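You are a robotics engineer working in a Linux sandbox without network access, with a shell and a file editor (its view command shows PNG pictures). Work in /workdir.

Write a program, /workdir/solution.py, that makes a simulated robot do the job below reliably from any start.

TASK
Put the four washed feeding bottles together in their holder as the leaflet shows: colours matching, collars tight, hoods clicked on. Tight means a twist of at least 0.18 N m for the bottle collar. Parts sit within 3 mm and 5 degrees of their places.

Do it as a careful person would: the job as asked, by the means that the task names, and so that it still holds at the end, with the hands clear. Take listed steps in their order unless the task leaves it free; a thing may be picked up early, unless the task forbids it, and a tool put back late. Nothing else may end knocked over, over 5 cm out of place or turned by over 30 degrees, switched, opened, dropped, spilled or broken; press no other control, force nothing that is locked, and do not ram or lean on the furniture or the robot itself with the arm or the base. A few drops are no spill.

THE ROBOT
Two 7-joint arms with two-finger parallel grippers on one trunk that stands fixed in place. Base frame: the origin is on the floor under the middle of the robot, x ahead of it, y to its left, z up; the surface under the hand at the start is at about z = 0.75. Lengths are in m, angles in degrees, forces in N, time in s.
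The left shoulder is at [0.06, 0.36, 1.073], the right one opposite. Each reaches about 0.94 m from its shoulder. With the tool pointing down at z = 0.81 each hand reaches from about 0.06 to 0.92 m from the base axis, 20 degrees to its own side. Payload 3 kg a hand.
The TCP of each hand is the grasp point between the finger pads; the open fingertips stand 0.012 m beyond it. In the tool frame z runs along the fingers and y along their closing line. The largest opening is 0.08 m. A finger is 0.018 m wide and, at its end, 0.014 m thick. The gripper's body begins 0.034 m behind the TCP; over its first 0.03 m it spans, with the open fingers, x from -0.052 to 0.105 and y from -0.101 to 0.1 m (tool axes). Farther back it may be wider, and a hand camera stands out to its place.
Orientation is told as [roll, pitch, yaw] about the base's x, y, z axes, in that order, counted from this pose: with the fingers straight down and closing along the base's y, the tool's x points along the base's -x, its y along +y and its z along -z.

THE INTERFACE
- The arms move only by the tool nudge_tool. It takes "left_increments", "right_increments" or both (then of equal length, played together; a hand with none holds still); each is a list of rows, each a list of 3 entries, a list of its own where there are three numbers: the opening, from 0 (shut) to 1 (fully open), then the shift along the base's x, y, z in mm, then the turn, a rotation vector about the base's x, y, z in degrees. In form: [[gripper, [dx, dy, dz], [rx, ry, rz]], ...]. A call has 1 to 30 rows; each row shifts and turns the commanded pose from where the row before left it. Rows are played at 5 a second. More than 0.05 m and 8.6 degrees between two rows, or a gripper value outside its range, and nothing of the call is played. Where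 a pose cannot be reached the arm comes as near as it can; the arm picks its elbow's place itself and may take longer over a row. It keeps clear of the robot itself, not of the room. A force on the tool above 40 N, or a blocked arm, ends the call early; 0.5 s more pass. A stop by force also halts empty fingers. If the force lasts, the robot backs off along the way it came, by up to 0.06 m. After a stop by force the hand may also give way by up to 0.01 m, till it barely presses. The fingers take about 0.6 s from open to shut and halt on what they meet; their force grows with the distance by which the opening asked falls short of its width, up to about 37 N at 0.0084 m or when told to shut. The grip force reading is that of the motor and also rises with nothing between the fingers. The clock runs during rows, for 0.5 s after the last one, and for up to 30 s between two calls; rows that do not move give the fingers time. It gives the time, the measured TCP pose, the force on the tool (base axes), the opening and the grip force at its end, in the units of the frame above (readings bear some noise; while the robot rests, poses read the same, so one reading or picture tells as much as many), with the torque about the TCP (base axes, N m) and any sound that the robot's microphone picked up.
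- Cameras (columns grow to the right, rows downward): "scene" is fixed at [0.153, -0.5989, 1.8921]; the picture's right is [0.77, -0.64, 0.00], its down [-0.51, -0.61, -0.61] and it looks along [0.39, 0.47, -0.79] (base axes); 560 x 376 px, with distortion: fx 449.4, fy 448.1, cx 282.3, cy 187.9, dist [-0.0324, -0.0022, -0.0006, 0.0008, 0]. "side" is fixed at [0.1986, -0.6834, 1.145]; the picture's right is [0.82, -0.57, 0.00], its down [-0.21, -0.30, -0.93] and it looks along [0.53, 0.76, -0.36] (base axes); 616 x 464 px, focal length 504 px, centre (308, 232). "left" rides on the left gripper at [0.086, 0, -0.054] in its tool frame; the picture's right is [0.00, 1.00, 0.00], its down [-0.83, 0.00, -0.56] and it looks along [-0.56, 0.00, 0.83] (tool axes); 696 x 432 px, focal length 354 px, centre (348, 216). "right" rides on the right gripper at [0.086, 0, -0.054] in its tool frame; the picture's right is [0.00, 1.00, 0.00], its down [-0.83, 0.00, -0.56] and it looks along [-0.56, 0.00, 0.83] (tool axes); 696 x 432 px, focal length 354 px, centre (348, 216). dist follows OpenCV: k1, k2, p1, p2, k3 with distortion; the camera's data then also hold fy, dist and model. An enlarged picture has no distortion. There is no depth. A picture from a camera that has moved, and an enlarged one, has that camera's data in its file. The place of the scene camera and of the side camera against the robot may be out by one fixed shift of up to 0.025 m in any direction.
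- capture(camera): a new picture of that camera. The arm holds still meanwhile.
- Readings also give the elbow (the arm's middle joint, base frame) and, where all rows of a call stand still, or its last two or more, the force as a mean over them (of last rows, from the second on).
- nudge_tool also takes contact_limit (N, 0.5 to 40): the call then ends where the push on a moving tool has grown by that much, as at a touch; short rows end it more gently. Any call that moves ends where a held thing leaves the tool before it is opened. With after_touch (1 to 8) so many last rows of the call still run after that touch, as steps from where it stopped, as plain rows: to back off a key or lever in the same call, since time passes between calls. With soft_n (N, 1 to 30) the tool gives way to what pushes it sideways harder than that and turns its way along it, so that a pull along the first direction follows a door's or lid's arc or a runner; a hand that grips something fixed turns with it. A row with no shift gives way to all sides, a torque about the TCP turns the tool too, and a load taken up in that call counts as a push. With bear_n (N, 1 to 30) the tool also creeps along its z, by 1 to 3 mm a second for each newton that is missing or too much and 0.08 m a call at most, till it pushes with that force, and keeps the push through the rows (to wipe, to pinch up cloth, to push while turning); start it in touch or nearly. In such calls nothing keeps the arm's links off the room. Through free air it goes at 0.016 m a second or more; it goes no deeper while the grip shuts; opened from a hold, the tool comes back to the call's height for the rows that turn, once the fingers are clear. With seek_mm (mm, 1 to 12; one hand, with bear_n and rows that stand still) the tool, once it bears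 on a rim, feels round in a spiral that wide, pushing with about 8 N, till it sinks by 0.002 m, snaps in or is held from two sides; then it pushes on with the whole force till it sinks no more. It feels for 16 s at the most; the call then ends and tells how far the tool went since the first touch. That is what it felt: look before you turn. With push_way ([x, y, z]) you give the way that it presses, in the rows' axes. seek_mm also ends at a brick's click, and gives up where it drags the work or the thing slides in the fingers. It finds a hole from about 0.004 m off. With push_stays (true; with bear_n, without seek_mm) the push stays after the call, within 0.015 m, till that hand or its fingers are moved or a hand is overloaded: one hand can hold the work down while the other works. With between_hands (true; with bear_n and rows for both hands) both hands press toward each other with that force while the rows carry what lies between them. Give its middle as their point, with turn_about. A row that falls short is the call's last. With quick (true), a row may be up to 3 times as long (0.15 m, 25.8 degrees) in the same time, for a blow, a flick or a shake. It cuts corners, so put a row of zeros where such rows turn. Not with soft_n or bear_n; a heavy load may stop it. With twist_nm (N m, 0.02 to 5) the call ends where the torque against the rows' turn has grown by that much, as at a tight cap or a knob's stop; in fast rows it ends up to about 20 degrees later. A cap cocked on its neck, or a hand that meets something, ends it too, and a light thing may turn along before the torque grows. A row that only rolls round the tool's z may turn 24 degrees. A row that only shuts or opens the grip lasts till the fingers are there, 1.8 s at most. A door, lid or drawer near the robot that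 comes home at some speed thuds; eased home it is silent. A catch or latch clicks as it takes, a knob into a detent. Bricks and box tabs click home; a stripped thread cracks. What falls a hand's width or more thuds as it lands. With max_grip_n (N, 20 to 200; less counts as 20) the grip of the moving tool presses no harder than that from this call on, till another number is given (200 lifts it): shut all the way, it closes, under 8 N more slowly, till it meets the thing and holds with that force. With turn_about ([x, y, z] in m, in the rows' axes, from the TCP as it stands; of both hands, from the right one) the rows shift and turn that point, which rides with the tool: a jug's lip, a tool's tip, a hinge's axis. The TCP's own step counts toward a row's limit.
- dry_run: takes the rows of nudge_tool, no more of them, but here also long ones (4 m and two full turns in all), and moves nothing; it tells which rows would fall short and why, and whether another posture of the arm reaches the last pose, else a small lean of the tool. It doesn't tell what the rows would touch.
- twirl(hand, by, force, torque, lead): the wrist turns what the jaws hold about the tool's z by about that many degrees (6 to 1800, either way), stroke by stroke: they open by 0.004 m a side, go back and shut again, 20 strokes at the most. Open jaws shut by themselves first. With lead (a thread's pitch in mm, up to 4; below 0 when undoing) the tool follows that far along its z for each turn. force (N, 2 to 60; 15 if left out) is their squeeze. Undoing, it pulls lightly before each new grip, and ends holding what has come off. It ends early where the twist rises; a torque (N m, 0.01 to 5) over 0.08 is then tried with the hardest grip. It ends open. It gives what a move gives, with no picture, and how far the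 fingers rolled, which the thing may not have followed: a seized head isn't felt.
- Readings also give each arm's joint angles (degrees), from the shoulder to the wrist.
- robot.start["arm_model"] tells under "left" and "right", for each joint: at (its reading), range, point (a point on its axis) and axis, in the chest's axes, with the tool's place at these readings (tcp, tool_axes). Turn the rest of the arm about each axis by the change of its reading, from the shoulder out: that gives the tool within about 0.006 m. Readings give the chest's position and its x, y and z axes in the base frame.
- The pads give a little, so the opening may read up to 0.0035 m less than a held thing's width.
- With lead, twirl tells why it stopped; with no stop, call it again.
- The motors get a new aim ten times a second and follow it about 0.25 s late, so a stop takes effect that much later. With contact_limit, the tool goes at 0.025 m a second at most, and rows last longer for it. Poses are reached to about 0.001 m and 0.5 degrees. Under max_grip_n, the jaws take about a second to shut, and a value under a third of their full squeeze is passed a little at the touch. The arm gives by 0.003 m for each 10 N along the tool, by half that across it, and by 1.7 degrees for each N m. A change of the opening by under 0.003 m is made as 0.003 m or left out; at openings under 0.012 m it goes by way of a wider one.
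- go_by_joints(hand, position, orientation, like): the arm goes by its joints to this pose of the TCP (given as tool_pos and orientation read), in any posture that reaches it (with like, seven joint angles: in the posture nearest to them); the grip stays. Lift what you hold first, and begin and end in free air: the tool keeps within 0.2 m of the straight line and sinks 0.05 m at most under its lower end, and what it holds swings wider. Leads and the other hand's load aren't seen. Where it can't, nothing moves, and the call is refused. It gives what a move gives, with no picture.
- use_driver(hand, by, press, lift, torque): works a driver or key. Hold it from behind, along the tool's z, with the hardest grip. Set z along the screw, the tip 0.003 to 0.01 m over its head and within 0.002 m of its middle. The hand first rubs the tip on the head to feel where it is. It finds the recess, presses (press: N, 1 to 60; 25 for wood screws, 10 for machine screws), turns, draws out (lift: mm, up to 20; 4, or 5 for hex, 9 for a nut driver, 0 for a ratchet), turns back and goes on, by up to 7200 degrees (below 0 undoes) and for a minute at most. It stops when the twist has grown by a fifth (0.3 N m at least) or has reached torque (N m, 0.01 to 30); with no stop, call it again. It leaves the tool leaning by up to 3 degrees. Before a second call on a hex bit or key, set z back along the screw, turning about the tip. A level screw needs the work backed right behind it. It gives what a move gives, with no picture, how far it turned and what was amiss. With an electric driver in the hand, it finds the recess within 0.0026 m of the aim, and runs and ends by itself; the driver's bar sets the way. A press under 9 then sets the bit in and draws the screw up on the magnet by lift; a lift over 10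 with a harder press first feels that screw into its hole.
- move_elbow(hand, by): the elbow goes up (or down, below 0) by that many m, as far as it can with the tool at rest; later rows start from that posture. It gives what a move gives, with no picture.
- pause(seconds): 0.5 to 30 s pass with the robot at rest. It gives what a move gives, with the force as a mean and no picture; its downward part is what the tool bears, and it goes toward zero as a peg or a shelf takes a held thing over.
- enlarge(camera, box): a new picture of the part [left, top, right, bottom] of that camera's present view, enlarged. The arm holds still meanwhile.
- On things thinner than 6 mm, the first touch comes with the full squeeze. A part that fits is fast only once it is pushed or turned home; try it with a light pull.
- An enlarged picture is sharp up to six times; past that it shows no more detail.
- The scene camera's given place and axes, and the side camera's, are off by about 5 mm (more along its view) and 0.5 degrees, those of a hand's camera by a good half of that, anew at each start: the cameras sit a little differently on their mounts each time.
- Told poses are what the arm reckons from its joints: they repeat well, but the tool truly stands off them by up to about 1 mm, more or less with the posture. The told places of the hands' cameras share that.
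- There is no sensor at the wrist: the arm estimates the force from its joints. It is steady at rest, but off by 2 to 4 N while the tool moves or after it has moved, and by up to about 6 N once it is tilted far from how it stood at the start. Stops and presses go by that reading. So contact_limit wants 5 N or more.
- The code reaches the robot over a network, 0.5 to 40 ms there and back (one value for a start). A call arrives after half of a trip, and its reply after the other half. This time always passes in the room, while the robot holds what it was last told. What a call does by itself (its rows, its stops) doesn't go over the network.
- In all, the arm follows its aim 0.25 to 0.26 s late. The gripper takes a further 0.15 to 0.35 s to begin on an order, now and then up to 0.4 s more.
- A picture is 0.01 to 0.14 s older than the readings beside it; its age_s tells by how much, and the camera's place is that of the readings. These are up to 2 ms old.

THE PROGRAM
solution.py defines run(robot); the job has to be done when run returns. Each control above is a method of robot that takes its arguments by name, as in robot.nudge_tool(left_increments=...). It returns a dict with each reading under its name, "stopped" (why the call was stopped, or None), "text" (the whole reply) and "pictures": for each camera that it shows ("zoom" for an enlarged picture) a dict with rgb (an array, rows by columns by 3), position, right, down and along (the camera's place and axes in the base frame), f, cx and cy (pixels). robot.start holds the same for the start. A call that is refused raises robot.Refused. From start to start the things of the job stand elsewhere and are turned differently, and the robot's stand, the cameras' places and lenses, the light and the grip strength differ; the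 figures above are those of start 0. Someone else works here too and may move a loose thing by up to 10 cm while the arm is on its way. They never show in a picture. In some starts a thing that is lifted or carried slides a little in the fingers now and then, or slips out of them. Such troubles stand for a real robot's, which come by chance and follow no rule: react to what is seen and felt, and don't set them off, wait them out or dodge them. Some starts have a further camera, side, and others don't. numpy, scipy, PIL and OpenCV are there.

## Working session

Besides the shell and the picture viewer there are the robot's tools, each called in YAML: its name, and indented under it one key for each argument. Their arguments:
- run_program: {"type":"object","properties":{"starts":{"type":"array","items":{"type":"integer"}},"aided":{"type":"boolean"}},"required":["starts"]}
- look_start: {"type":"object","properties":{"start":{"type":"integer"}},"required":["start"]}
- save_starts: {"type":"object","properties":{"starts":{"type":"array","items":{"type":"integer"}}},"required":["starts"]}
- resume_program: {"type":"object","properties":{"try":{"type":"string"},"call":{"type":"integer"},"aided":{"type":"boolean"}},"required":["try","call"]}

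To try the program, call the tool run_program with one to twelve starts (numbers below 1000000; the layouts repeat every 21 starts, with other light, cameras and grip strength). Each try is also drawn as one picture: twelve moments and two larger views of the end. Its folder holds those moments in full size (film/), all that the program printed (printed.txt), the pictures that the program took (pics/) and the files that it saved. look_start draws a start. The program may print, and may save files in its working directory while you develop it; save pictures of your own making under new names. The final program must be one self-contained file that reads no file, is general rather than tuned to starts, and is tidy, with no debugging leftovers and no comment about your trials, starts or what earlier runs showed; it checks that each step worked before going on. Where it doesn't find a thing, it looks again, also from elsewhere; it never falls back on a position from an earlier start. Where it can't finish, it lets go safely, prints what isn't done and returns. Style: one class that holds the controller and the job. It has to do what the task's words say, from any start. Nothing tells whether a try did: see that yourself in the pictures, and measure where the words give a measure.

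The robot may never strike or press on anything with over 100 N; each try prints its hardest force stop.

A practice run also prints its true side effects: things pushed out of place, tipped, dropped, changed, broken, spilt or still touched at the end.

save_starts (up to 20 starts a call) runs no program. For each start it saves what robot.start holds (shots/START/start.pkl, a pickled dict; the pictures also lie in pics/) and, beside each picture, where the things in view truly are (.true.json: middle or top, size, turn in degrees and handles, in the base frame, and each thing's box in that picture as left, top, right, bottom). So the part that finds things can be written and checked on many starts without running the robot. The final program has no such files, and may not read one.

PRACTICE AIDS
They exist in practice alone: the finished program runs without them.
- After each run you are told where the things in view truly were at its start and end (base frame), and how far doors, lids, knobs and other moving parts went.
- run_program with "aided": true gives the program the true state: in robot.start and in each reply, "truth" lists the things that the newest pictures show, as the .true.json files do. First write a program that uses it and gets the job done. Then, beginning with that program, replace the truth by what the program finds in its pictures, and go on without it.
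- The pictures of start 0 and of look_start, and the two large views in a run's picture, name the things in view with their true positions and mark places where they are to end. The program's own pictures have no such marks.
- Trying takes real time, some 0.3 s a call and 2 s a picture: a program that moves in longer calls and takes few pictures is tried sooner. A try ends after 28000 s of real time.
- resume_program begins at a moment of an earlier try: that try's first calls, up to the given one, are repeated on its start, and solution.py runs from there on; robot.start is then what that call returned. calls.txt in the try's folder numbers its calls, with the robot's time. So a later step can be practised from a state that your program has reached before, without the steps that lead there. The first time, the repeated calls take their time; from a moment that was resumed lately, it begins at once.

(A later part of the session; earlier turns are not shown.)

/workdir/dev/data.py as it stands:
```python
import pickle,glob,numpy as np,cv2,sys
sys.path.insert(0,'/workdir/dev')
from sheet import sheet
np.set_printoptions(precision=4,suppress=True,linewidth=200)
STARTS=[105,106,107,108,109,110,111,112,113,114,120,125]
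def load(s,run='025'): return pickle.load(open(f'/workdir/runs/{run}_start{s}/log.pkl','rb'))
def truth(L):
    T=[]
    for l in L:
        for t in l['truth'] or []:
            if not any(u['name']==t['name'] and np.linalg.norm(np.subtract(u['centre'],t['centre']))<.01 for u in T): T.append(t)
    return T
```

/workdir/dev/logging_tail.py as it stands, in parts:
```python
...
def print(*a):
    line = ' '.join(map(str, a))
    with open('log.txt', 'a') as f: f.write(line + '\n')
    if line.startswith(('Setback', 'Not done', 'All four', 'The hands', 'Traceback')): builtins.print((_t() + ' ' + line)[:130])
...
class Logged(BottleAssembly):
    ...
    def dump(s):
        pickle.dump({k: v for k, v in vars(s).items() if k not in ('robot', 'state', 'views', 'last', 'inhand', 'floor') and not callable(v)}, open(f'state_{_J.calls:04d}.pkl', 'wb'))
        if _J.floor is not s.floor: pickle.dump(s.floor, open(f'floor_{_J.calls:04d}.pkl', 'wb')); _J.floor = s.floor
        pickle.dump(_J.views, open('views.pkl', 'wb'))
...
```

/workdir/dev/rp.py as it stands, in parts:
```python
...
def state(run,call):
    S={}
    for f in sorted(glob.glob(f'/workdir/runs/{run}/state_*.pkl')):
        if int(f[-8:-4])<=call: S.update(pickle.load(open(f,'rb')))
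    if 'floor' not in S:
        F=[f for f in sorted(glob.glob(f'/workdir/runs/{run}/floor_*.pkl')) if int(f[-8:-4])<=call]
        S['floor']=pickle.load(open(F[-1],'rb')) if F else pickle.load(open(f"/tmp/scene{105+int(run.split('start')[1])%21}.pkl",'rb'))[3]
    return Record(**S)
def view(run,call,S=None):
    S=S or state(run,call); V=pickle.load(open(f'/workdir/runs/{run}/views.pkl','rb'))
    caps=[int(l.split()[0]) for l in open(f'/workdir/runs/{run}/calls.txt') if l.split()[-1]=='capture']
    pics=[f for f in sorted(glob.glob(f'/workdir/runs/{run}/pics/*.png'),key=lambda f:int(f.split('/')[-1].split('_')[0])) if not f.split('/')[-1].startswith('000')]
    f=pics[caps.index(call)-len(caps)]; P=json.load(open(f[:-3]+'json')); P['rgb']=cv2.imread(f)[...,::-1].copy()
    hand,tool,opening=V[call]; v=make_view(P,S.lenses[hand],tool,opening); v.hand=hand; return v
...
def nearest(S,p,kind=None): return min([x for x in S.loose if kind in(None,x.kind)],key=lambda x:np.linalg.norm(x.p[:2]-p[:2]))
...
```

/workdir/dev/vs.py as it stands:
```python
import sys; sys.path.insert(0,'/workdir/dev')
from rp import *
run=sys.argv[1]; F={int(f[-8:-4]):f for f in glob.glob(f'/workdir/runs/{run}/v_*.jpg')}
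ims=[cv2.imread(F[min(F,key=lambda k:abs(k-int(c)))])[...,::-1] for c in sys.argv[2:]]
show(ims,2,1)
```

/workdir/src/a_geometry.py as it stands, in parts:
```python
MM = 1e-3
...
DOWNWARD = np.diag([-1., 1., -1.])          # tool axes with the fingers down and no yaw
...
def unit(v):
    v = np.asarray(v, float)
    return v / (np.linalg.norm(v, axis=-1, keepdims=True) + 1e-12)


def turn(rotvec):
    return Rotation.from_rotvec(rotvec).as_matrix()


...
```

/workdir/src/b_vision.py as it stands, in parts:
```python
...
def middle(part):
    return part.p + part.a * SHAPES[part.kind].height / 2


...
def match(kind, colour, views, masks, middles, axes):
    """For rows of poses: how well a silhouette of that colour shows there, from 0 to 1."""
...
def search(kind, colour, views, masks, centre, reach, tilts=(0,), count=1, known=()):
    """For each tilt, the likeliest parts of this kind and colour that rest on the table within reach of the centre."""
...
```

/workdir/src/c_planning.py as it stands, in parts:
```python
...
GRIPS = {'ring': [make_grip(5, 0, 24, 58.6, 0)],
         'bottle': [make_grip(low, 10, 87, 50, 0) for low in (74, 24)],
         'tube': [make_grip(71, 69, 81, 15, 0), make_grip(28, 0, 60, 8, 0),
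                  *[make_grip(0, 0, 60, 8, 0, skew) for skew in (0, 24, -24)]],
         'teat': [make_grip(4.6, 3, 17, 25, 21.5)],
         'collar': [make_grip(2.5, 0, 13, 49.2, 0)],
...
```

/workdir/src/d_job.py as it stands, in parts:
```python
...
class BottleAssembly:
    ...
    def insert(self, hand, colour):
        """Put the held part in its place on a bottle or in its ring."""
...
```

```bash
cd /workdir && grep -H "left the tool" runs/03[0-7]_*/log.txt | sed 's/runs.//; s/.log.txt//; s/stop stopped in//; s/the held thing left the tool//' | grep -v Setback | cut -c1-150; echo; grep -H " lost " runs/03[0-7]_*/log.txt | sed 's/runs.//; s/.log.txt//' | cut -c1-150; echo; awk '$1>=219 && $1<=227' runs/037_start335/trace.txt | cut -c1-260
```

```text
033_start261:[124 t227]     row 3 (right hand):  None [0.6816, -0.4731, 0.7675] F [-0.1, 0.5, -0.5] w 0.0216
033_start261:[219 t392]     row 3 (right hand):  None [0.6442, -0.2385, 0.7755] F [0.3, 0.4, 0.4] w 0.0174
033_start264:[108 t190]     row 2 (right hand):  None [0.6717, -0.1388, 0.7759] F [-0.5, -1.2, -0.5] w 0.0174
033_start264:[160 t287]     row 1 (right hand):  None [0.6731, -0.1388, 0.8441] F [-0.8, -0.7, -0.2] w 0.0213
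033_start269:[121 t222]     row 3 (right hand):  None [0.6677, -0.1357, 0.7748] F [-0.6, 0.4, 0.4] w 0.0178
034_start273:[453 t730]     row 3 (right hand):  None [0.5313, -0.1154, 0.7759] F [-0.9, -1.4, 0.0] w 0.0215
034_start273:[484 t776]     row 3 (left hand):  None [0.4679, -0.0812, 0.7749] F [0.3, -1.2, 1.3] w 0.0207
034_start273:[514 t821]     row 3 (right hand):  None [0.8339, -0.1539, 0.7689] F [-1.2, -0.8, -0.5] w 0.0172
034_start275:[361 t598]     row 3 (right hand):  None [0.7626, -0.0658, 0.7771] F [-0.2, -0.9, 0.1] w 0.0212
034_start275:[391 t642]     row 3 (left hand):  None [0.5141, -0.1219, 0.774] F [1.0, -0.3, -0.1] w 0.0175
034_start275:[473 t784]     row 3 (left hand):  None [0.57, -0.1194, 0.7749] F [0.2, 1.4, -0.9] w 0.0214
034_start278:[494 t874]     row 2 (right hand):  None [0.5744, -0.1372, 0.776] F [-0.8, -1.5, -1.6] w 0.0171
034_start278:[551 t950]     row 3 (right hand):  None [0.5052, -0.3217, 0.7754] F [-0.7, -2.8, -0.1] w 0.0168
034_start278:[581 t997]     row 3 (left hand):  None [0.4639, -0.1323, 0.7776] F [-2.0, -1.1, 2.5] w 0.0213
034_start278:[1045 t1872]     row 3 (right hand):  None [0.5608, -0.3401, 0.7776] F [0.1, -1.6, -1.1] w 0.0476
034_start278:[1109 t1968]     row 12 (right hand):  thud [0.7229, -0.0348, 1.0026] F [1.2, -1.9, -2.6] w 0.0458
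034_start282:[437 t800]     row 2 (right hand):  None [0.6435, -0.2382, 0.7752] F [1.2, 0.8, 0.5] w 0.0174
034_start282:[489 t899]     row 3 (right hand):  None [0.6806, -0.472, 0.7667] F [-0.1, 0.5, 0.0] w 0.0172
035_start295:[73 t139]     row 8 (left hand):  None [0.6722, 0.2377, 0.964] F [1.3, 2.7, 1.4] w 0.0072
035_start295:[371 t605]     row 3 (right hand):  None [0.6384, -0.3104, 0.7755] F [-1.0, 0.6, 1.0] w 0.0212
035_start295:[400 t644]     row 3 (right hand):  None [0.7022, -0.3262, 0.7749] F [-1.3, 0.0, 1.0] w 0.0212
035_start297:[357 t557]     row 3 (right hand):  None [0.49, -0.2121, 0.775] F [-2.6, 1.2, -1.4] w 0.0221
035_start298:[316 t506]     row 2 (right hand):  None [0.8171, -0.3522, 0.7676] F [-0.7, 0.5, 1.1] w 0.0172
035_start298:[347 t549]     row 2 (right hand):  None [0.4146, -0.1885, 0.7777] F [-2.1, 1.1, 0.1] w 0.0208
035_start298:[376 t589]     row 3 (right hand):  None [0.5841, -0.4173, 0.7701] F [1.2, 0.3, 0.1] w 0.0172
035_start298:[456 t727]     row 3 (right hand):  None [0.3847, -0.4231, 0.7698] F [-0.2, -0.1, 1.9] w 0.02
035_start298:[932 t1605]     row 3 (right hand):  None [0.6541, -0.3474, 0.7798] F [0.3, -0.3, 3.0] w 0.0461
035_start301:[271 t432]     row 3 (right hand):  None [0.6754, -0.1874, 0.7759] F [-0.9, -0.3, 0.9] w 0.0215
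035_start301:[300 t469]     row 3 (right hand):  None [0.5335, -0.1995, 0.7747] F [-0.7, -0.6, -0.6] w 0.0178
035_start301:[330 t507]     row 3 (right hand):  None [0.4771, -0.1906, 0.7748] F [-0.8, -1.1, -0.3] w 0.0175
035_start302:[121 t207]     row 4 (left hand):  None [0.4456, 0.3417, 0.9077] F [0.0, -0.4, -0.6] w 0.0391
037_start325:[355 t602]     row 3 (right hand):  None [0.8284, -0.2124, 0.7686] F [-0.5, -0.5, 2.1] w 0.0178
037_start325:[384 t639]     row 3 (right hand):  None [0.4555, -0.136, 0.7758] F [-0.9, 0.3, 0.0] w 0.0172
037_start325:[414 t683]     row 3 (left hand):  None [0.5343, -0.1369, 0.7751] F [0.2, -1.7, 1.8] w 0.0211
037_start325:[893 t1595]     row 3 (right hand):  None [0.6938, -0.3327, 0.7812] F [-0.5, -2.6, 1.5] w 0.0442
037_start326:[330 t528]     row 3 (right hand):  None [0.7405, -0.2525, 0.7753] F [-0.7, 1.3, -0.5] w 0.0216
037_start326:[359 t565]     row 3 (right hand):  None [0.6009, -0.247, 0.776] F [-1.2, 1.0, 0.7] w 0.0178
037_start326:[361 t568]     row 2 (right hand):  None [0.601, -0.2467, 0.8029] F [-1.4, 0.2, -2.8] w 0.0178
037_start326:[412 t664]     row 3 (right hand):  None [0.6253, -0.3197, 0.777] F [-0.9, -0.5, -1.0] w 0.0212
037_start326:[441 t702]     row 3 (right hand):  None [0.6005, -0.2473, 0.7765] F [-1.4, 0.4, -0.7] w 0.0178
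037_start326:[443 t704]     row 2 (right hand):  None [0.6007, -0.2472, 0.8029] F [-2.3, -0.1, -1.7] w 0.0176
037_start326:[520 t832]     row 3 (right hand):  None [0.4246, -0.2673, 0.7758] F [-2.3, 1.0, -1.5] w 0.0178
037_start326:[573 t927]     row 3 (right hand):  None [0.4245, -0.2678, 0.7767] F [-0.7, -1.8, -1.1] w 0.0178
037_start329:[365 t556]     row 2 (right hand):  None [0.8269, -0.1969, 0.7972] F [-1.1, -0.5, 0.2] w 0.0218
037_start329:[368 t558]     row 4 (right hand):  None [0.8266, -0.1976, 0.8475] F [-0.5, -0.5, -0.8] w 0.0218
037_start329:[371 t560]     row 2 (right hand):  None [0.8269, -0.1976, 0.8468] F [-1.1, -0.6, -1.0] w 0.0218
037_start329:[380 t571]     row 5 (right hand):  None [0.5226, 0.0343, 0.7772] F [0.3, -0.4, -0.2] w 0.0218
037_start329:[383 t572]     row 3 (right hand):  None [0.5227, 0.0343, 0.771] F [-0.2, -0.6, 0.0] w 0.0218
037_start329:[438 t672]     row 2 (left hand):  None [0.523, 0.0326, 0.7934] F [0.4, -0.8, -0.3] w 0.0218
037_start329:[855 t1494]     row 3 (right hand):  None [0.6462, -0.3906, 0.7784] F [-0.7, -1.9, -1.0] w 0.0455
037_start332:[578 t1044]     row 3 (right hand):  None [0.7254, -0.1386, 0.7764] F [-0.1, 1.4, 0.9] w 0.0174
037_start333:[56 t108]     row 4 (left hand):  None [0.7167, 0.32, 0.965] F [-0.2, -1.0, 0.3] w 0.0
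037_start333:[460 t774]     row 3 (left hand):  None [0.7255, -0.1367, 0.7769] F [-0.3, -1.7, 0.0] w 0.025
037_start334:[280 t465]     row 3 (right hand):  None [0.7377, -0.2877, 0.7755] F [-2.2, -0.6, -1.4] w 0.0213
037_start334:[381 t626]     row 3 (right hand):  None [0.5646, -0.2882, 0.7761] F [-2.2, 2.2, -1.2] w 0.0215
037_start334:[410 t664]     row 3 (right hand):  None [0.8114, -0.2641, 0.7772] F [-0.6, 0.8, 0.4] w 0.0215
037_start335:[225 t383]     row 8 (left hand):  thud [0.8188, 0.491, 1.054] F [-0.1, -2.0, 0.5] w 0.0

034_start275:[395 t646]    lost teat/amber [ 522.9 -120.7  828.3] t28 q0.17 0.0216 0.0
034_start278:[1111 t1969]    lost hood/pink [722.6 -35.9 979.1] t5 q0.17 0.0458 0.0
034_start282:[441 t804]    lost teat/amber [ 645.7 -238.4  824.1] t1 q0.37 0.0212 0.0
035_start295:[75 t139]    lost bottle/yellow [673.4 236.5 878.8] t0 q0.04 0.0 29.7
035_start298:[380 t594]    lost teat/amber [ 582.8 -419.1  821.6] t6 q0.07 0.0213 0.1
035_start302:[123 t208]    lost bottle/blue [446.3 341.4 821.7] t1 q0.07 0.0 19.5
037_start326:[363 t569]    lost teat/amber [ 600.4 -246.9  784.1] t7 q0.11 0.0214 0.0
037_start326:[445 t705]    lost teat/amber [ 600.8 -247.3  783.9] t8 q0.14 0.0214 0.0
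037_start326:[526 t839]    lost teat/amber [ 432.8 -267.6  828.1] t26 q0.04 0.0212 0.0
037_start333:[58 t109]    lost bottle/pink [717.1 319.9 879.1] t0 q0.18 0.0 24.0
037_start335:[227 t384]    lost tube/white [ 860.9  418.7 1032.1] t77 q0.20 0.0 20.9

219 nudge_tool 377.3 [0.8216, 0.5039, 0.7798] [0.1, -34.2, -59.7] [-35.4, 66.2, 29.0, 70.1, 11.1, 42.8, -91.3] [0.3429, 0.5121, 1.135] [2.2, -1.7, 0.9] [0.04, 0.3, -0.04] 0.0273 0.1
220 nudge_tool 378.6 [0.8216, 0.504, 0.7799] [0.1, -34.2, -59.7] [-35.4, 66.2, 29.0, 70.1, 11.2, 42.8, -91.3] [0.3429, 0.5121, 1.135] [1.8, -1.4, 1.0] [0.01, 0.24, -0.03] 0.013 29.1
221 nudge_tool 380.1 [0.8213, 0.5034, 0.8499] [0.1, -34.2, -59.7] [-36.9, 58.2, 30.1, 74.3, 11.8, 46.0, -88.7] [0.33, 0.5111, 1.1791] [-0.3, 2.0, 0.0] [-0.07, -0.01, -0.01] 0.013 29.3
222 nudge_tool 380.8 [0.8213, 0.5035, 0.8498] [0.1, -34.2, -59.7] [-36.9, 58.2, 30.1, 74.3, 11.8, 45.9, -88.7] [0.33, 0.5111, 1.1791] [-0.4, 2.1, 0.1] [-0.08, -0.02, 0.0] 0.013 28.6
225 nudge_tool 383.2 [0.8188, 0.491, 1.054] [2.7, -32.9, -62.1] [-37.9, 41.4, 32.2, 72.8, 12.2, 60.0, -81.1] [0.293, 0.4859, 1.2639] [-0.1, -2.0, 0.5] [0.27, 0.21, -0.01] 0.0 20.4
226 nudge_tool 383.9 [0.819, 0.4913, 1.0535] [2.4, -32.9, -61.8] [-37.9, 41.4, 32.1, 72.7, 12.2, 60.2, -80.9] [0.293, 0.4859, 1.2639] [0.1, -0.6, -1.3] [0.05, 0.08, -0.04] 0.0 20.9
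```

```bash
cd /workdir && cat > /tmp/t4.py <<'EOF'
import glob,re,numpy as np
def arr(s): return np.array(s.split(),float)
for f in sorted(glob.glob('/workdir/runs/03[2-7]_*/log.txt')):
    L=open(f).read().split('\n'); kind=None
    for l in L:
        m=re.search(r' take \w+ (\w+)/.*slant (\S+) w(\S+)',l)
        if m: kind=m.groups(); n=0
        m=re.search(r'held d\[(.*?)\] da\[(.*?)\] q(\S+)',l)
        if m:
            n+=1; d,da=arr(m.group(1)),arr(m.group(2))
            if (np.linalg.norm(d)>(5 if kind and kind[0]=='tube' else 2.5) or np.linalg.norm(da)>5): print(f.split('/')[-2][4:],kind,n,l[:130])
EOF
python3 /tmp/t4.py
```

```text
start246 ('bottle', '60', '0.05') 1 [75 t137]    held d[ -4.4  -0.7 -10.5] da[ 0.4 -6.2  0.7] q0.50 w0.049 f30.9 
start246 ('bottle', '60', '0.05') 3 [90 t170]    held d[ 6.   1.  10.2] da[-0.3  6.6 -0.4] q0.56 w0.049 f30.4 
start273 ('tube', '60', '0.015') 2 [406 t658]    held d[ 2.5 -0.5  4.7] da[0.1 3.8 0.1] q0.43 w0.0129 f40.0  ERR [-0.1 -0.9 -0. ] tilt 3
start273 ('teat', '0', '0.025') 1 [427 t691]    held d[ 2.2 -0.4 -0.1] da[ 0.1  5.  -0. ] q0.54 w0.0218 f2.5  ERR [-1.1 -1.2  0.8] tilt 1
start273 ('collar', '0', '0.0492') 2 [794 t1318]    held d[0.2 0.6 5.3] da[-0.2  0.3 -0. ] q0.57 w0.0476 f38.4  ERR [ 1.2  0.2 -0.1] tilt 1
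start275 ('teat', '0', '0.025') 2 [341 t570]    held d[0.9 0.1 7. ] da[ 0.1  1.5 -0. ] q0.61 w0.0221 f2.6  ERR [-0.3 -0.5  1.5] tilt 2
start278 ('tube', '60', '0.015') 2 [186 t322]    held d[-1.8  0.6  7.3] da[-0.1  4.2 -0.2] q0.34 w0.0129 f40.6  ERR [ 2.2 -0.4 -3.4] tilt 1
start278 ('tube', '-30', '0.015') 1 [411 t719]    held d[-7.2 -1.7  4.4] da[ 0.5 -5.6 -0.3] q0.57 w0.0136 f40.7  ERR [ 1.2  0.1 -0.2] tilt 74
start282 ('tube', '60', '0.015') 1 [410 t754]    held d[ 3.5 -0.4  7. ] da[0.1 5.5 0.1] q0.45 w0.0128 f37.3  ERR [-1.  -2.9 -4.1] tilt 78
start282 ('tube', '60', '0.015') 2 [417 t763]    held d[-5.2  0.2 -5.7] da[-0.  -5.  -0.1] q0.58 w0.0128 f36.9  ERR [-2.1 -0.1  0.1] tilt 6
start285 ('collar', '0', '0.0492') 1 [587 t994]    held d[-1.5 -0.5  3.1] da[0.8 0.1 0. ] q0.62 w0.0485 f41.7 
start288 ('teat', '15', '0.025') 1 [561 t975]    held d[ 1.2  0.5 -0. ] da[-0.2  5.6 -0. ] q0.60 w0.022 f2.1  ERR [ 0.1 -1.5  0.4] tilt 0
start300 ('tube', '60', '0.015') 1 [291 t476]    held d[4.5 0.2 5. ] da[-0.   3.8 -0.1] q0.25 w0.0133 f42.3  ERR [-3.5  1.4 -0.6] tilt 78
start302 ('collar', '0', '0.0492') 2 [710 t1172]    held d[ 0.7 -0.   2.6] da[ 0.1  0.2 -0. ] q0.63 w0.0483 f24.8 
start324 ('tube', '60', '0.015') 2 [426 t805]    held d[-7.8  0.4  4.8] da[-0.   0.5 -0.1] q0.47 w0.0137 f33.0  ERR [-2.3  2.1 -7.9] tilt 3
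start325 ('tube', '45', '0.015') 2 [167 t267]    held d[2.7 0.4 4.2] da[-0.1  3.3 -0.1] q0.60 w0.0125 f44.0  ERR [-0.4 -0.7  0.8] tilt 4
start328 ('tube', '45', '0.015') 1 [304 t533]    held d[-4.4  0.3 -2.9] da[-0.1 -7.1 -0.1] q0.32 w0.0136 f28.1  ERR [-6.9 -0.8 11.8] tilt 62
start328 ('tube', '0', '0.015') 3 [457 t803]    held d[-21.5  -1.7   3.9] da[  1.  -11.6   0.1] q0.39 w0.0131 f28.0  ERR [ 0.7  0.2 -5.9] tilt 19
start329 ('tube', '60', '0.015') 2 [195 t315]    held d[-9.6  0.6 -8.4] da[-0.1 -7.1 -0.2] q0.32 w0.013 f30.0  ERR [-5.6 -4.1 -5.3] tilt 0
start331 ('hood', '15', '0.048600000000000004') 1 [862 t1495]    held d[-1.9 -0.4  1.7] da[ 0.4 -3.5  0.1] q0.63 w0.0483 f5.6 
start332 ('teat', '0', '0.025') 1 [582 t1048]    held d[ 2.6 -0.4 -0.3] da[-0.   4.8  0. ] q0.61 w0.0223 f3.1  ERR [-0.2 -1.1  1.2] tilt 0
start333 ('tube', '105', '0.015') 1 [349 t602]    held d[-4.8 -0.3  7.8] da[-0.   3.8  0.1] q0.31 w0.013 f33.0  ERR [ 0.5  1.6 -5.9] tilt 78
```

```bash
cd /workdir && cut -c1-200 runs/037_start326/log.txt | grep -v "posture\|weak: \[\]\| stack \|STEP" | awk -F'[][ ]' '($2>320) && $2<600' | head -50; awk '$1>=358 && $1<=362' runs/037_start326/trace.txt | awk '{print $1,$3,$4,$5,$6,$(NF-1),$NF}'; echo; cut -c1-200 runs/037_start329/log.txt | grep -v "posture\|weak: \[\]\| stack \|STEP" | awk -F'[][ ]' '($2>350) && $2<450' | head -30
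```

```text
[329 t527]    down [ 0.1  0.6 -0.7] F [0.0, -0.6, -0.2] tilt 0
[330 t528]    stop stopped in row 3 (right hand): the held thing left the tool None [0.7405, -0.2525, 0.7753] F [-0.7, 1.3, -0.5] w 0.0216
[331 t529]    seen teat/amber [ 740.6 -253.4  758.9] t0 q0.59 moved [-0.5  0.5  0. ]  ERR [-0.4 -0.5  0.7] tilt 0 tool [-0.1, -0.3, 0.0] w 0.0216 3.6
[334 t532]    held d[ 0.4 -0.1  0.3] da[ 0.1  1.2 -0. ] q0.57 w0.0216 f3.5  ERR [-0.1 -0.4  1. ] tilt 0
[339 t536]    held d[-0.1  0.   0.2] da[ 0.   0.3 -0. ] q0.83 w0.0216 f3.6  ERR [-0.1 -0.2  0.1] tilt 1
[342 t541]    down [-0.2  0.3  0.1] F [-0.2, 0.6, 0.6] tilt 2
[344 t544]    down [-0.9 -0.  -0.5] F [-0.4, 1.1, 0.3] tilt 2
[349 t549]    seated teat/amber [ 662.9 -138.6  875.2] t0 q0.57 off [0.7 0.3 0.2]  ERR [-0.1  0.4 -0.1] tilt 0
[349 t549]  take right teat/amber [ 601.1 -247.5  759.1] t1 q0.68 slant 0 w0.025
[358 t564]    down [0.2 0.  0.1] F [-1.5, 0.5, 1.2] tilt 0
[359 t565]    stop stopped in row 3 (right hand): the held thing left the tool None [0.6009, -0.247, 0.776] F [-1.2, 1.0, 0.7] w 0.0178
[360 t567]    seen teat/amber [ 600.7 -247.2  759.1] t0 q0.62 moved [-0.7  0.4  0. ]  ERR [-0.4 -0.2  0.9] tilt 0 tool [0.0, -0.3, 0.2] w 0.0218 3.2
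[361 t568]    stop stopped in row 2 (right hand): the held thing left the tool None [0.601, -0.2467, 0.8029] F [-1.4, 0.2, -2.8] w 0.0178
[363 t569]    lost teat/amber [ 600.4 -246.9  784.1] t7 q0.11 0.0214 0.0
[363 t569] FAILED
[400 t621] SURVEY [ 0.641  -0.0241  0.76  ] 4 blocks; wanted [] cpu 21 [array([ 1.8, -0.7,  3.5]), array([  0.7,   1.7, -10. ])]
[400 t621]  take right teat/amber [ 625.9 -319.9  759.5] t0 q0.71 slant 0 w0.025
[411 t663]    down [ 0.1 -0.   0.8] F [-1.8, 0.6, -0.9] tilt 1
[412 t664]    stop stopped in row 3 (right hand): the held thing left the tool None [0.6253, -0.3197, 0.777] F [-0.9, -0.5, -1.0] w 0.0212
[413 t666]    seen teat/amber [ 625.4 -319.8  759.4] t1 q0.61 moved [-0.7  0.1 -0.1]  ERR [-0.8  0.2  1.1] tilt 0 tool [0.1, -0.4, -0.4] w 0.022 2.7
[416 t668]    held d[-0.4 -0.   0.9] da[0.1 1.2 0. ] q0.55 w0.022 f2.9  ERR [-0.   0.3 -0.2] tilt 0
[421 t674]    held d[-0.1 -0.   0.3] da[-0.   0.3  0. ] q0.76 w0.022 f3.8  ERR [-0.1 -0.1  0. ] tilt 1
[424 t678]    down [ 0.2 -0.   0.1] F [-2.3, -0.2, 0.5] tilt 1
[426 t681]    down [ 0.5 -0.1  0.2] F [-2.7, -0.7, 0.3] tilt 1
[431 t686]    seated teat/amber [648.  -63.2 875.3] t0 q0.51 off [-0.  -0.4  0.3]  ERR [ 0.  -0.2  0. ] tilt 0
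[431 t686]  take right teat/amber [ 601.1 -247.6  759.5] t0 q0.68 slant 0 w0.025
[440 t700]    down [ 0.1 -0.2  0.3] F [-1.2, 0.2, -0.5] tilt 0
[441 t702]    stop stopped in row 3 (right hand): the held thing left the tool None [0.6005, -0.2473, 0.7765] F [-1.4, 0.4, -0.7] w 0.0178
[442 t703]    seen teat/amber [ 600.6 -247.   759.5] t0 q0.62 moved [-0.7  0.6 -0. ]  ERR [-0.5  0.   1.2] tilt 1 tool [0.2, -0.3, 0.3] w 0.0216 3.2
[443 t704]    stop stopped in row 2 (right hand): the held thing left the tool None [0.6007, -0.2472, 0.8029] F [-2.3, -0.1, -1.7] w 0.0176
[445 t705]    lost teat/amber [ 600.8 -247.3  783.9] t8 q0.14 0.0214 0.0
[445 t705] FAILED
[482 t756] SURVEY [ 0.641  -0.0242  0.76  ] 4 blocks; wanted [] cpu 22 [array([ 0.8, -0.9,  3. ]), array([ 0.8,  1.7, -9.8])]
[482 t756]  take right teat/amber [ 601.6 -248.   759.2] t0 q0.70 slant 0 w0.025
[491 t791]    down [-0.3  0.8 -0.1] F [0.3, -0.1, 0.0] tilt 0
[492 t792]    seen teat/amber [ 602.3 -247.6  759.2] t0 q0.64 moved [0.8 0.5 0. ]  ERR [ 0.4 -0.5 -0. ] tilt 1 tool [0.7, -0.5, 179.9] w 0.0224 2.8
[495 t795]    held d[-0.5 -0.1 -0.1] da[-0.2  0.6  0. ] q0.67 w0.0224 f2.6  ERR [0.1 0.2 0.4] tilt 1
[500 t800]    held d[ 0.2 -0.1 -0.5] da[-0.1  0.2  0. ] q0.75 w0.0224 f2.8  ERR [0.2 0.5 1.4] tilt 1
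[503 t805]    down [0.2 0.1 0.5] F [-0.6, 1.9, 1.8] tilt 1
[505 t808]    down [-0.2 -0.6 -0.1] F [-1.1, 1.1, 0.0] tilt 1
[510 t813]    seated teat/amber [634.5  13.9 875. ] t0 q0.51 off [ 0.8 -0.5 -0. ]  ERR [ 0.4 -0.2 -0.3] tilt 0
[510 t813]  take right teat/amber [ 433.8 -267.5  758.4] t26 q0.52 slant 30 w0.025
[519 t831]    down [-0.4 -0.6  0.2] F [-0.9, -0.4, -0.7] tilt 8
[520 t832]    stop stopped in row 3 (right hand): the held thing left the tool None [0.4246, -0.2673, 0.7758] F [-2.3, 1.0, -1.5] w 0.0178
[523 t837]    seen teat/amber [ 433.3 -267.1  758.5] t27 q0.75 moved [-0.7  0.5 -0. ]  ERR [-0.1  0.1  0.2] tilt 26 tool [-6.9, 4.7, 12.7] w 0.0184 18.0
[526 t839]    lost teat/amber [ 432.8 -267.6  828.1] t26 q0.04 0.0212 0.0
[526 t839] FAILED
[563 t888] SURVEY [ 0.641  -0.0241  0.76  ] 4 blocks; wanted [] cpu 22 [array([ 2.4, -1.1,  2.7]), array([ 0.5,  1.8, -9.9])]
[563 t888]  take right teat/amber [ 432.3 -268.1  758.4] t22 q0.53 slant 30 w0.025
[572 t926]    down [0.1 0.1 0.3] F [-0.6, -0.8, 0.4] tilt 15
358 564.0 [0.6008, -0.2472, 0.7758] 0.0368 0.1
359 565.4 [0.6009, -0.247, 0.776] 0.0178 18.0
360 567.0 [0.6009, -0.247, 0.776] 0.0218 3.2
361 567.7 [0.601, -0.2467, 0.8029] 0.0178 16.8
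362 569.0 [0.6009, -0.2469, 0.8031] 0.0214 0.0

[354 t539]    seated teat/amber [675.6  64.1 875.4] t0 q0.57 off [ 0.  -0.5  0.4]  ERR [-0.4  1.   0.1] tilt 0
[354 t539]  take right teat/amber [ 827.  -197.8  758.3] t0 q0.59 slant -15 w0.025
[363 t554]    down [0.6 0.1 0.6] F [-0.4, -1.9, -1.4] tilt 15
[364 t556]    seen teat/amber [ 826.3 -197.7  758.3] t0 q0.67 moved [-0.8  0.2 -0. ]  ERR [-0.8 -0.7  0. ] tilt 0 tool [0.1, -15.6, -0.2] w 0.0218 2.5
[365 t556]    stop stopped in row 2 (right hand): the held thing left the tool None [0.8269, -0.1969, 0.7972] F [-1.1, -0.5, 0.2] w 0.0218
[367 t557]    held d[ 1.4 -0.1 -0.7] da[ 0.1  2.1 -0. ] q0.65 w0.0218 f2.5  ERR [-1.8  0.7  0.4] tilt 0
[368 t558]    stop stopped in row 4 (right hand): the held thing left the tool None [0.8266, -0.1976, 0.8475] F [-0.5, -0.5, -0.8] w 0.0218
[370 t559]    held d[-0.2  0.1  0.1] da[ 0.  -0.1 -0. ] q0.80 w0.0218 f2.0  ERR [-1.5  0.5  0.5] tilt 0
[371 t560]    stop stopped in row 2 (right hand): the held thing left the tool None [0.8269, -0.1976, 0.8468] F [-1.1, -0.6, -1.0] w 0.0218
[373 t561]    held d[0.2 0.2 0. ] da[-0.  -0.1  0. ] q0.79 w0.0218 f2.4  ERR [-1.5  0.7  0.4] tilt 0
[373 t561] FAILED
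[373 t561]  set down teat/amber [521.1  34.4 750. ] t0 q0.00
[378 t568]    held d[ 0.1 -0.1  0. ] da[ 0.   0.2 -0. ] q0.80 w0.0218 f2.6  ERR [-1.9  0.4  0.4] tilt 2
[380 t571]    stop stopped in row 5 (right hand): the held thing left the tool None [0.5226, 0.0343, 0.7772] F [0.3, -0.4, -0.2] w 0.0218
[382 t571]    held d[-0.2  0.1 -0.1] da[-0.   0.2  0. ] q0.69 w0.0218 f3.5  ERR [-1.6  0.5  0.7] tilt 2
[383 t572]    stop stopped in row 3 (right hand): the held thing left the tool None [0.5227, 0.0343, 0.771] F [-0.2, -0.6, 0.0] w 0.0218
[385 t573]    held d[ 0.2 -0.  -0.4] da[-0.   0.1  0. ] q0.60 w0.0218 f2.4  ERR [-1.8  0.5 -0.1] tilt 2
[386 t574]    down [ 0.3 -0.1  0.4] F [0.0, -0.5, -0.2] tilt 17
[425 t628] SURVEY [0.6814 0.0246 0.76  ] 4 blocks; wanted [] cpu 21 [array([-0.9,  2.1, -4.1]), array([-2.1, -1.1,  1.2])]
[425 t628]  take left teat/amber [523.4  33.4 750.4] t0 q0.60 slant 0 w0.025
[436 t670]    down [-0.  -0.3  0.6] F [0.0, 1.3, 0.3] tilt 1
[437 t671]    seen teat/amber [523.7  32.6 750.2] t1 q0.48 moved [-0.3 -0.8 -0.2]  ERR [ 0.2  0.5 -0.1] tilt 2 tool [0.6, -1.6, 0.1] w 0.0218 2.7
[438 t672]    stop stopped in row 2 (left hand): the held thing left the tool None [0.523, 0.0326, 0.7934] F [0.4, -0.8, -0.3] w 0.0218
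[440 t673]    held d[ 0.1 -0.7  0.3] da[-0.1  0.8  0. ] q0.47 w0.0218 f2.6  ERR [ 0.1 -0.3 -0.4] tilt 2
[443 t675]    held d[-0.2 -0.2  0.4] da[ 0.   0.6 -0. ] q0.65 w0.0218 f2.7  ERR [ 0.5 -0.3 -1.2] tilt 2
[448 t680]    held d[-0.3  0.1 -0.5] da[ 0.3 -1.7 -0. ] q0.39 w0.0218 f2.7  ERR [ 0.2 -0.5 -0.1] tilt 1
```

```bash
cd /workdir && cut -c1-210 runs/037_start332/log.txt | awk -F'[][ ]' '($2>190) && $2<215'; awk '$1>=205 && $1<=213' runs/037_start332/trace.txt | cut -c1-260; ls runs/037_start332/v_02[0-5]* | tr '\n' ' '; ./py dev/vs.py 037_start332 207 222 225 228
```

```text
[193 t315]    down [0.4 0.2 1.5] F [-0.6, -0.5, 1.2] tilt 1
[198 t321]    stack blue [672.4 126.1 760. ] d[-0.2 -0.1 -0. ] off-ring [ 0.7 -0.2] q [0.52, 0.48]  ERR [-0.6  0.1  0. ] tilt 0
[198 t321]    seated tube/white [672.5 126.  806.2] t1 q0.43 off [ 0.1 -0.1  0.2]  ERR [-1.4  0.4  0.2] tilt 0
[198 t321] STEP tube wall 660 cpu 70
[198 t321]  take left tube/white [547.7 375.8 762.8] t85 q0.60 slant 60 w0.015
[209 t341]    down [0.4 0.4 0.1] F [1.8, 0.4, 1.7] tilt 37
[210 t342]    stop stopped in row 1 (left hand): the force on the tool passed its limit at 40 N (the readings are from after the stop) None [0.4755, 0.3275, 0.7822] F [-0.5, -2.0, 7.7] w 0.0
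[214 t348]    seen tube/white [546.5 374.7 762.8] t86 q0.62 moved [-1.2 -1.1 -0.2]  ERR [ -5.8   7.5 -15. ] tilt 130 tool [30.2, -21.8, 18.1] w 0.0798 0.0
[214 t348] FAILED
206 nudge_tool 335.0 [0.4759, 0.3292, 0.8499] [30.3, -22.0, 18.2] [-5.8, 8.5, 19.2, 147.7, -64.5, 44.9, 93.0] [0.186, 0.346, 1.3739] [0.7, 0.4, 0.8] [0.0, 0.25, -0.08] 0.0271 0.0
207 nudge_tool 337.3 [0.4753, 0.3282, 0.809] [30.3, -22.0, 18.1] [-4.8, 16.0, 17.5, 145.3, -71.4, 44.4, 100.2] [0.2242, 0.3492, 1.3551] [1.0, -0.2, 0.9] [0.01, 0.28, -0.03] 0.0271 0.1
208 nudge_tool 338.2 [0.4755, 0.3291, 0.8091] [30.8, -21.9, 18.0] [-4.7, 16.2, 17.5, 145.2, -71.2, 44.9, 99.9] [0.225, 0.349, 1.355] [1.2, 0.9, 0.4] [0.04, 0.31, -0.06] 0.0271 0.1
209 nudge_tool 340.9 [0.4759, 0.3292, 0.7794] [30.2, -21.5, 18.2] [-4.0, 21.5, 16.0, 143.1, -75.5, 43.9, 104.1] [0.2509, 0.351, 1.338] [1.8, 0.4, 1.7] [0.01, 0.43, -0.04] 0.0271 0.1
210 nudge_tool 342.0 [0.4755, 0.3275, 0.7822] [30.2, -21.7, 18.1] [-3.9, 21.1, 16.2, 143.3, -75.2, 44.1, 104.0] [0.2489, 0.35, 1.339] [-0.5, -2.0, 7.7] [0.11, 0.2, -0.04] 0.0 28.0
211 nudge_tool 343.1 [0.4757, 0.3277, 0.7819] [30.2, -21.7, 18.1] [-4.0, 21.1, 16.1, 143.3, -75.3, 44.0, 104.1] [0.2489, 0.35, 1.339] [0.0, -1.7, 6.9] [0.09, 0.2, -0.04] 0.0 28.2
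212 nudge_tool 345.1 [0.4755, 0.3277, 0.782] [30.2, -21.8, 18.1] [-3.9, 21.1, 16.1, 143.3, -75.4, 44.1, 104.1] [0.2489, 0.35, 1.339] [1.4, 0.5, -0.1] [0.02, 0.28, -0.01] 0.0271 0.1
213 nudge_tool 346.6 [0.4759, 0.3295, 0.8496] [30.2, -21.8, 18.1] [-5.2, 8.5, 18.4, 147.7, -64.3, 44.6, 92.6] [0.186, 0.345, 1.374] [2.5, -0.3, 0.1] [-0.05, 0.43, 0.0] 0.0271 0.1
runs/037_start332/v_0205.jpg runs/037_start332/v_0222.jpg runs/037_start332/v_0225.jpg runs/037_start332/v_0228.jpg runs/037_start332/v_0231.jpg runs/037_start332/v_0234.jpg runs/037_start332/v_0240.jpg runs/037_start332/v_0243.jpg runs/037_start332/v_0246.jpg runs/037_start332/v_0249.jpg runs/037_start332/v_0252.jpg 
```

View /tmp/a.png

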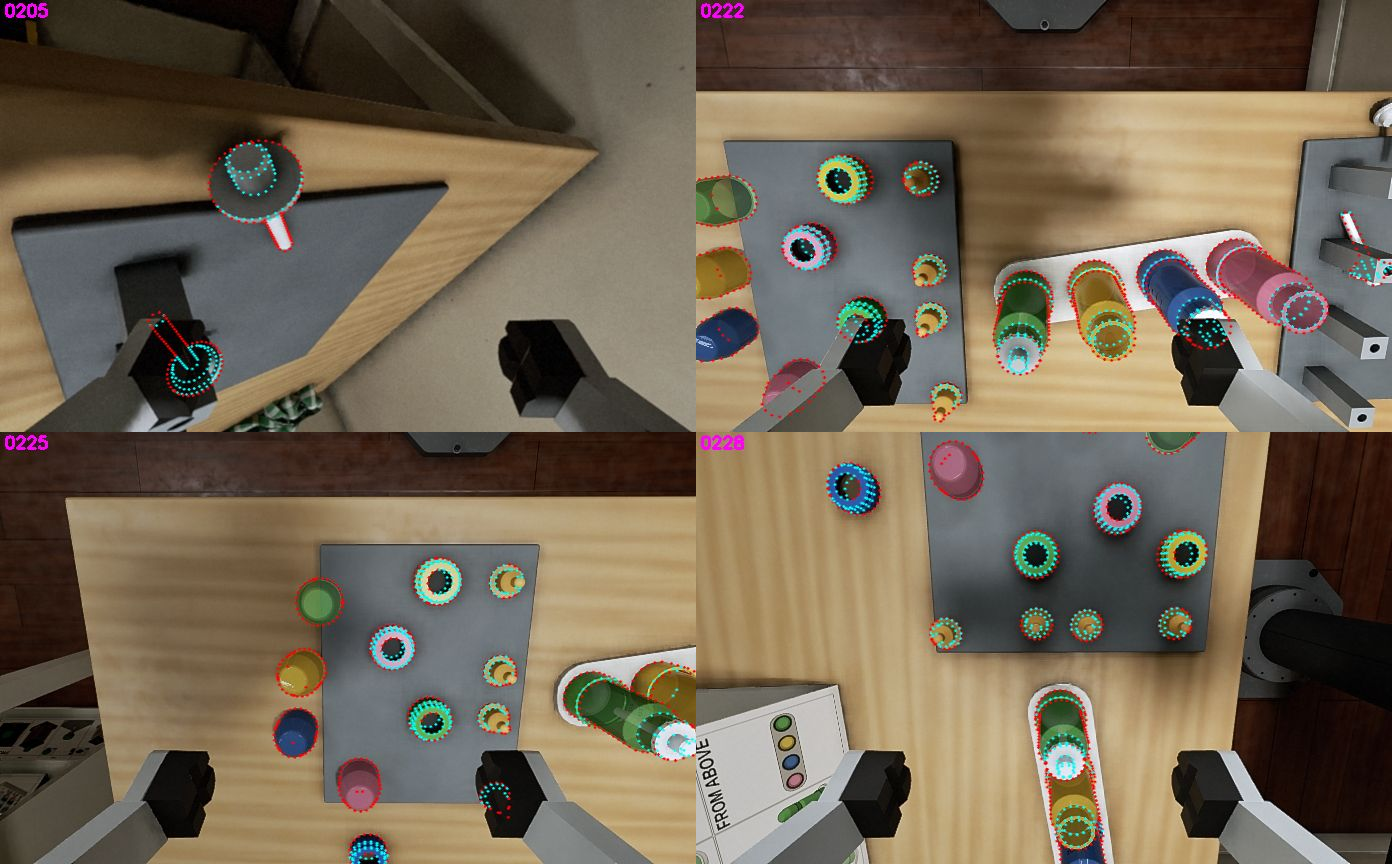

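```bash
cd /workdir && ls runs/037_start328/pics | head -8; ls runs/037_start328/pics | wc -l; cat runs/037_start328/pics/$(ls runs/037_start328/pics | grep json | sed -n 20p) | head -c 600; echo; cat dev/vt.py | head -30; df -h . | tail -1
```

```text
000_left.json
000_left.png
000_right.json
000_right.png
000_scene.json
000_scene.png
000_side.json
000_side.png
282
{"position": [0.7604, -0.3573, 1.1639], "right": [-0.0021, -1.0, -0.0001], "down": [-0.9971, 0.0021, 0.0773], "along": [-0.0773, 0.0003, -0.9971], "f": 353.6, "cx": 348.0, "cy": 216.0, "age_s": 0.032}
import sys,time; sys.path.insert(0,'/workdir/dev')
from data import *
for f in('head','a_geometry','b_vision','c_planning'): exec(compile(open(f'/workdir/src/{f}.py').read(),f'/workdir/src/{f}.py','exec'))
def mk(l,lens):
    h=l['cam']; st=l['state']
    tool=(np.array(st[h+'_tool_pos']),Rotation.from_euler('xyz',st[h+'_orientation'],degrees=True).as_matrix()@DOWNWARD)
    v=make_view(l,lens[h],tool,st[h+'_gripper_width']); v.tag=l['tag']; v.cam=h; return v
def lenses(): return {h:Record(gain=np.ones(3),shift=np.zeros(3),twist=np.zeros(3)) for h in SIDE}
def draw(v,parts,pads=False,up=1):
    im=np.clip(v.rgb*v.lens.gain,0,255).astype(np.uint8); im=cv2.resize(im,None,fx=up,fy=up,interpolation=cv2.INTER_CUBIC)
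    for p in parts:
        P,N,T,s=outline(p,v.eye,max(1.5*MM,np.linalg.norm(p.p-v.eye)/100)); k=~hidden(P,v.eye,[o for o in parts if o is not p])
        for (x,y),f in zip((project(v,P[k])+.5)*up-.5,s[k]):
            if abs(x)<3000 and abs(y)<3000: cv2.circle(im,(int(x*16),int(y*16)),12,(255,0,0) if f else (0,255,255),-1,cv2.LINE_AA,4)
    if pads:
        for x,y in (project(v,pad_edges(v)[0])+.5)*up-.5: cv2.circle(im,(int(x*16),int(y*16)),12,(255,0,255),-1,cv2.LINE_AA,4)
    return im
def calib(s):
    L=load(s); lens=lenses(); V=[mk(l,lens) for l in L]
    for h in SIDE: lens[h].gain=balance([v for v in V if v.cam==h and not v.tag.startswith('close')])
    for v in V: develop(v)
    S=[v for v in V if not v.tag.startswith('close')]
    rings=[search('ring',c,V[:1],[V[0].clear],(.65,.05),(.25,.35)) for c in COLOURS]
    sc=[round(r.score,2) for r in rings]
    for r in rings: r.p[2]=.76
    fit(rings,S,reach=.009,give=lambda p:np.diag([0,0,1/.004,100,100,0]),lenses=list(lens.values()))
    for v in V: develop(v)
    return L,lens,V,S,rings,sc
KIND={'feeding bottle':'bottle','vent tube':'tube','rubber teat':'teat','bottle collar':'collar','bottle hood':'hood'}
def prep(s):
/dev/vda        252G  6.3G   75G   8% /
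```

```bash
cd /workdir && cat > dev/tubeset.py <<'EOF'
import sys; sys.path.insert(0,'/workdir/dev')
from rp import *
import re
def arr(s): return np.array(s.split(),float)
D=[];P=[]
for f in sorted(glob.glob('/workdir/runs/03[4-9]_*/log.txt')):
    run=f.split('/')[-2]
    if run.startswith('036'): continue
    L=open(f).read().split('\n'); hold=None; tr={int(l.split()[0]):l for l in open(f'/workdir/runs/{run}/trace.txt')}
    for l in L:
        m=re.match(r'\[(\d+) t\d+\]  take (\w+) (\w+)/\w+ \[(.*?)\].*slant (\S+) w(\S+)',l)
        if m:
            hold=None; kind=m.group(3); c0=int(m.group(1)); hand=m.group(2); base0=arr(m.group(4))*MM; slant=float(m.group(5)); w=float(m.group(6))
        m=re.match(r'\[(\d+) t\d+\]    seen tube/white \[(.*?)\] t(\d+) q(\S+) moved \[(.*?)\]( +ERR \[(.*?)\] tilt (\d+))?',l)
        if m:
            S=state(run,c0); part=nearest(S,base0,'tube'); c=int(m.group(1))
            mid=middle(part)+arr(m.group(5))*MM; base=arr(m.group(2))*MM; a=unit(mid-base)
            if m.group(7): P.append(Record(run=run,c=c,slant=slant,w=w,a=a,err=arr(m.group(7)),moved=arr(m.group(5)),t=int(m.group(3)),fresh=part.quality>0))
            g=re.findall(r'\[(.*?)\]',tr[c]); p=np.array(eval(g[0])); R=Rotation.from_euler('xyz',eval(g[1]),degrees=True).as_matrix()@DOWNWARD
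            aa,centre=unit(a@R*[1,0,1]),(mid-p)@R*[1,0,1]
            hold=Record(kind='tube',colour='white',grip=GRIPS['tube'][0 if w>.01 else 1],a=aa,p=centre-aa*.041); n=0; first=copy.copy(hold)
        m=re.match(r'\[(\d+) t\d+\]    held d\[(.*?)\] da\[(.*?)\] q(\S+) .*?( +ERR \[(.*?)\] tilt (\d+))?$',l.rstrip())
        if m and hold and kind=='tube':
            prior=copy.copy(hold); hold=copy.copy(hold); hold.p=hold.p+arr(m.group(2))*MM; da=np.radians(arr(m.group(3))); hold.a=turn(da)@hold.a
            if m.group(6):
                c=int(m.group(1)); v=view(run,c); p,R=v.tool
                true=middle(hold)-arr(m.group(6))*MM@R
                D.append(Record(run=run,c=c,slant=slant,w=w,n=n,first=first,prior=prior,old=hold,true=true,tilt=int(m.group(7)),q=float(m.group(4)),rgb=v.rgb,
                    pic=dict(rgb=v.rgb,f=v.f,position=v.told,cx=v.centre[0]+.5,cy=v.centre[1]+.5,right=v.told_axes[0],down=v.told_axes[1],along=v.told_axes[2]),lens=v.lens,tool=v.tool,opening=v.opening))
            n+=1
pickle.dump((D,P),open('/tmp/tubes.pkl','wb'))
print(len(D),len(P))
for sel,name in ((lambda x:x.t>45 and x.slant>0 and x.w>.01,'lying +'),(lambda x:x.t>45 and x.slant<0 and x.w>.01,'lying -'),(lambda x:x.t>45 and x.w<.01,'stem'),(lambda x:x.t<45,'upright')):
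    X=[x for x in P if sel(x) and np.linalg.norm(x.err)<6]
    c=np.array([x.err@x.a for x in X]); s=np.array([(x.err-x.moved)@x.a for x in X if x.fresh])
    print(name,len(X),'close along',c.mean().round(1),c.std().round(1),np.sort(c).round(1)[[0,-1]],'survey along',s.mean().round(1),s.std().round(1),np.sort(s).round(1)[[0,-1]])
EOF
./py dev/tubeset.py
```

```text
Traceback (most recent call last):
  File "/workdir/dev/tubeset.py", line 19, in <module>
    g=re.findall(r'\[(.*?)\]',tr[c]); p=np.array(eval(g[0])); R=Rotation.from_euler('xyz',eval(g[1]),degrees=True).as_matrix()@DOWNWARD
                              ~~^^^
KeyError: 357
```

```bash
cd /workdir && sed -i 's/tr\[c\]); p=/tr[max(k for k in tr if k<=c)]); p=/' dev/tubeset.py && sed -i 's/c=int(m.group(1)); v=view(run,c); p,R=v.tool/c=int(m.group(1))\n                try: v=view(run,c)\n                except ValueError: continue\n                p,R=v.tool/' dev/tubeset.py && ./py dev/tubeset.py
```

```text
222 121
lying + 65 close along 1.9 1.3 [-0.7  4.7] survey along 0.4 1.1 [-1.8  3.2]
lying - 20 close along 0.2 1.0 [-1.5  1.9] survey along 0.1 0.7 [-0.8  2.3]
stem 13 close along 0.9 1.0 [-0.4  2.7] survey along 0.4 1.9 [-4.6  3.9]
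upright 18 close along 0.9 0.5 [-0.  2.] survey along 0.8 0.5 [-0.1  1.8]
```

```bash
cd /workdir && cat > /tmp/t5.py <<'EOF'
import sys; sys.path.insert(0,'/workdir/dev')
from rp import *
D,P=pickle.load(open('/tmp/tubes.pkl','rb'))
def stats(get,D=D):
    for name,sel in (('+45..60',lambda x:x.w>.01 and 40<x.slant<70),('+75..',lambda x:x.w>.01 and x.slant>70),('0..30',lambda x:x.w>.01 and -20<x.slant<40),('neg',lambda x:x.w>.01 and x.slant<-20),('stem',lambda x:x.w<.01)):
        X=[x for x in D if sel(x)]
        if not X: continue
        E=np.array([(middle(get(x))-x.true)/MM for x in X]); A=np.array([x.first.a for x in X]); B=np.cross([0,1,0],A)
        al,sw=np.sum(E*A,1),np.sum(E*B,1)
        print(f'{name:8} n{len(X):3} along {al.mean():.1f}±{al.std():.1f} swing {sw.mean():.1f}±{sw.std():.1f} y {E[:,1].std():.1f} worst',[(X[i].run[-3:],X[i].c,round(al[i]),round(sw[i])) for i in np.argsort(-np.hypot(al,sw))[:4]])
if __name__=='__main__':
    print('first'); stats(lambda x:x.first); print('old'); stats(lambda x:x.old)
    print(np.percentile([x.q for x in D],[2,5,10,25,50]))
EOF
./py /tmp/t5.py
```

```text
first
+45..60  n102 along 2.1±1.4 swing 0.2±2.1 y 0.8 worst [('328', 304, 1, 14), ('328', 311, 1, 13), ('273', 183, 6, -1), ('273', 194, 6, 1)]
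+75..    n 20 along 0.9±0.8 swing 0.5±0.9 y 0.9 worst [('295', 324, 2, 3), ('295', 319, 2, 2), ('298', 266, 2, 1), ('298', 271, 2, 1)]
0..30    n 36 along 0.6±0.9 swing -1.3±3.3 y 0.6 worst [('328', 462, -2, -14), ('328', 457, -2, -14), ('328', 447, 1, -3), ('328', 229, 1, -3)]
neg      n 42 along 0.9±2.0 swing -0.6±1.3 y 0.6 worst [('273', 278, 7, -1), ('273', 289, 7, -1), ('273', 267, 7, 0), ('273', 256, 5, -1)]
stem     n 22 along 0.9±1.3 swing 0.3±1.0 y 0.4 worst [('282', 238, 4, 0), ('282', 232, 4, -1), ('300', 76, 1, 2), ('282', 391, 2, -1)]
old
+45..60  n102 along 0.9±1.9 swing 0.3±2.4 y 1.0 worst [('328', 304, 0, 14), ('328', 311, 0, 13), ('329', 200, -5, 7), ('329', 195, -5, 7)]
+75..    n 20 along 0.1±1.4 swing -0.3±1.9 y 0.9 worst [('333', 349, -3, -5), ('333', 356, -3, -5), ('298', 271, 2, 2), ('295', 319, -1, -2)]
0..30    n 36 along 0.3±1.4 swing -0.4±1.0 y 0.6 worst [('328', 457, -6, -1), ('328', 462, -3, -1), ('328', 447, 1, -3), ('297', 158, 2, 0)]
neg      n 42 along 0.6±2.3 swing 0.4±1.1 y 1.0 worst [('273', 278, 8, -1), ('273', 267, 8, 0), ('273', 289, 8, -1), ('273', 256, 4, 0)]
stem     n 22 along 0.2±1.1 swing 0.2±0.6 y 0.8 worst [('302', 341, 2, -1), ('282', 386, 2, 1), ('324', 358, -2, 0), ('278', 448, -2, 0)]
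[0.19  0.211 0.261 0.32  0.425]
```

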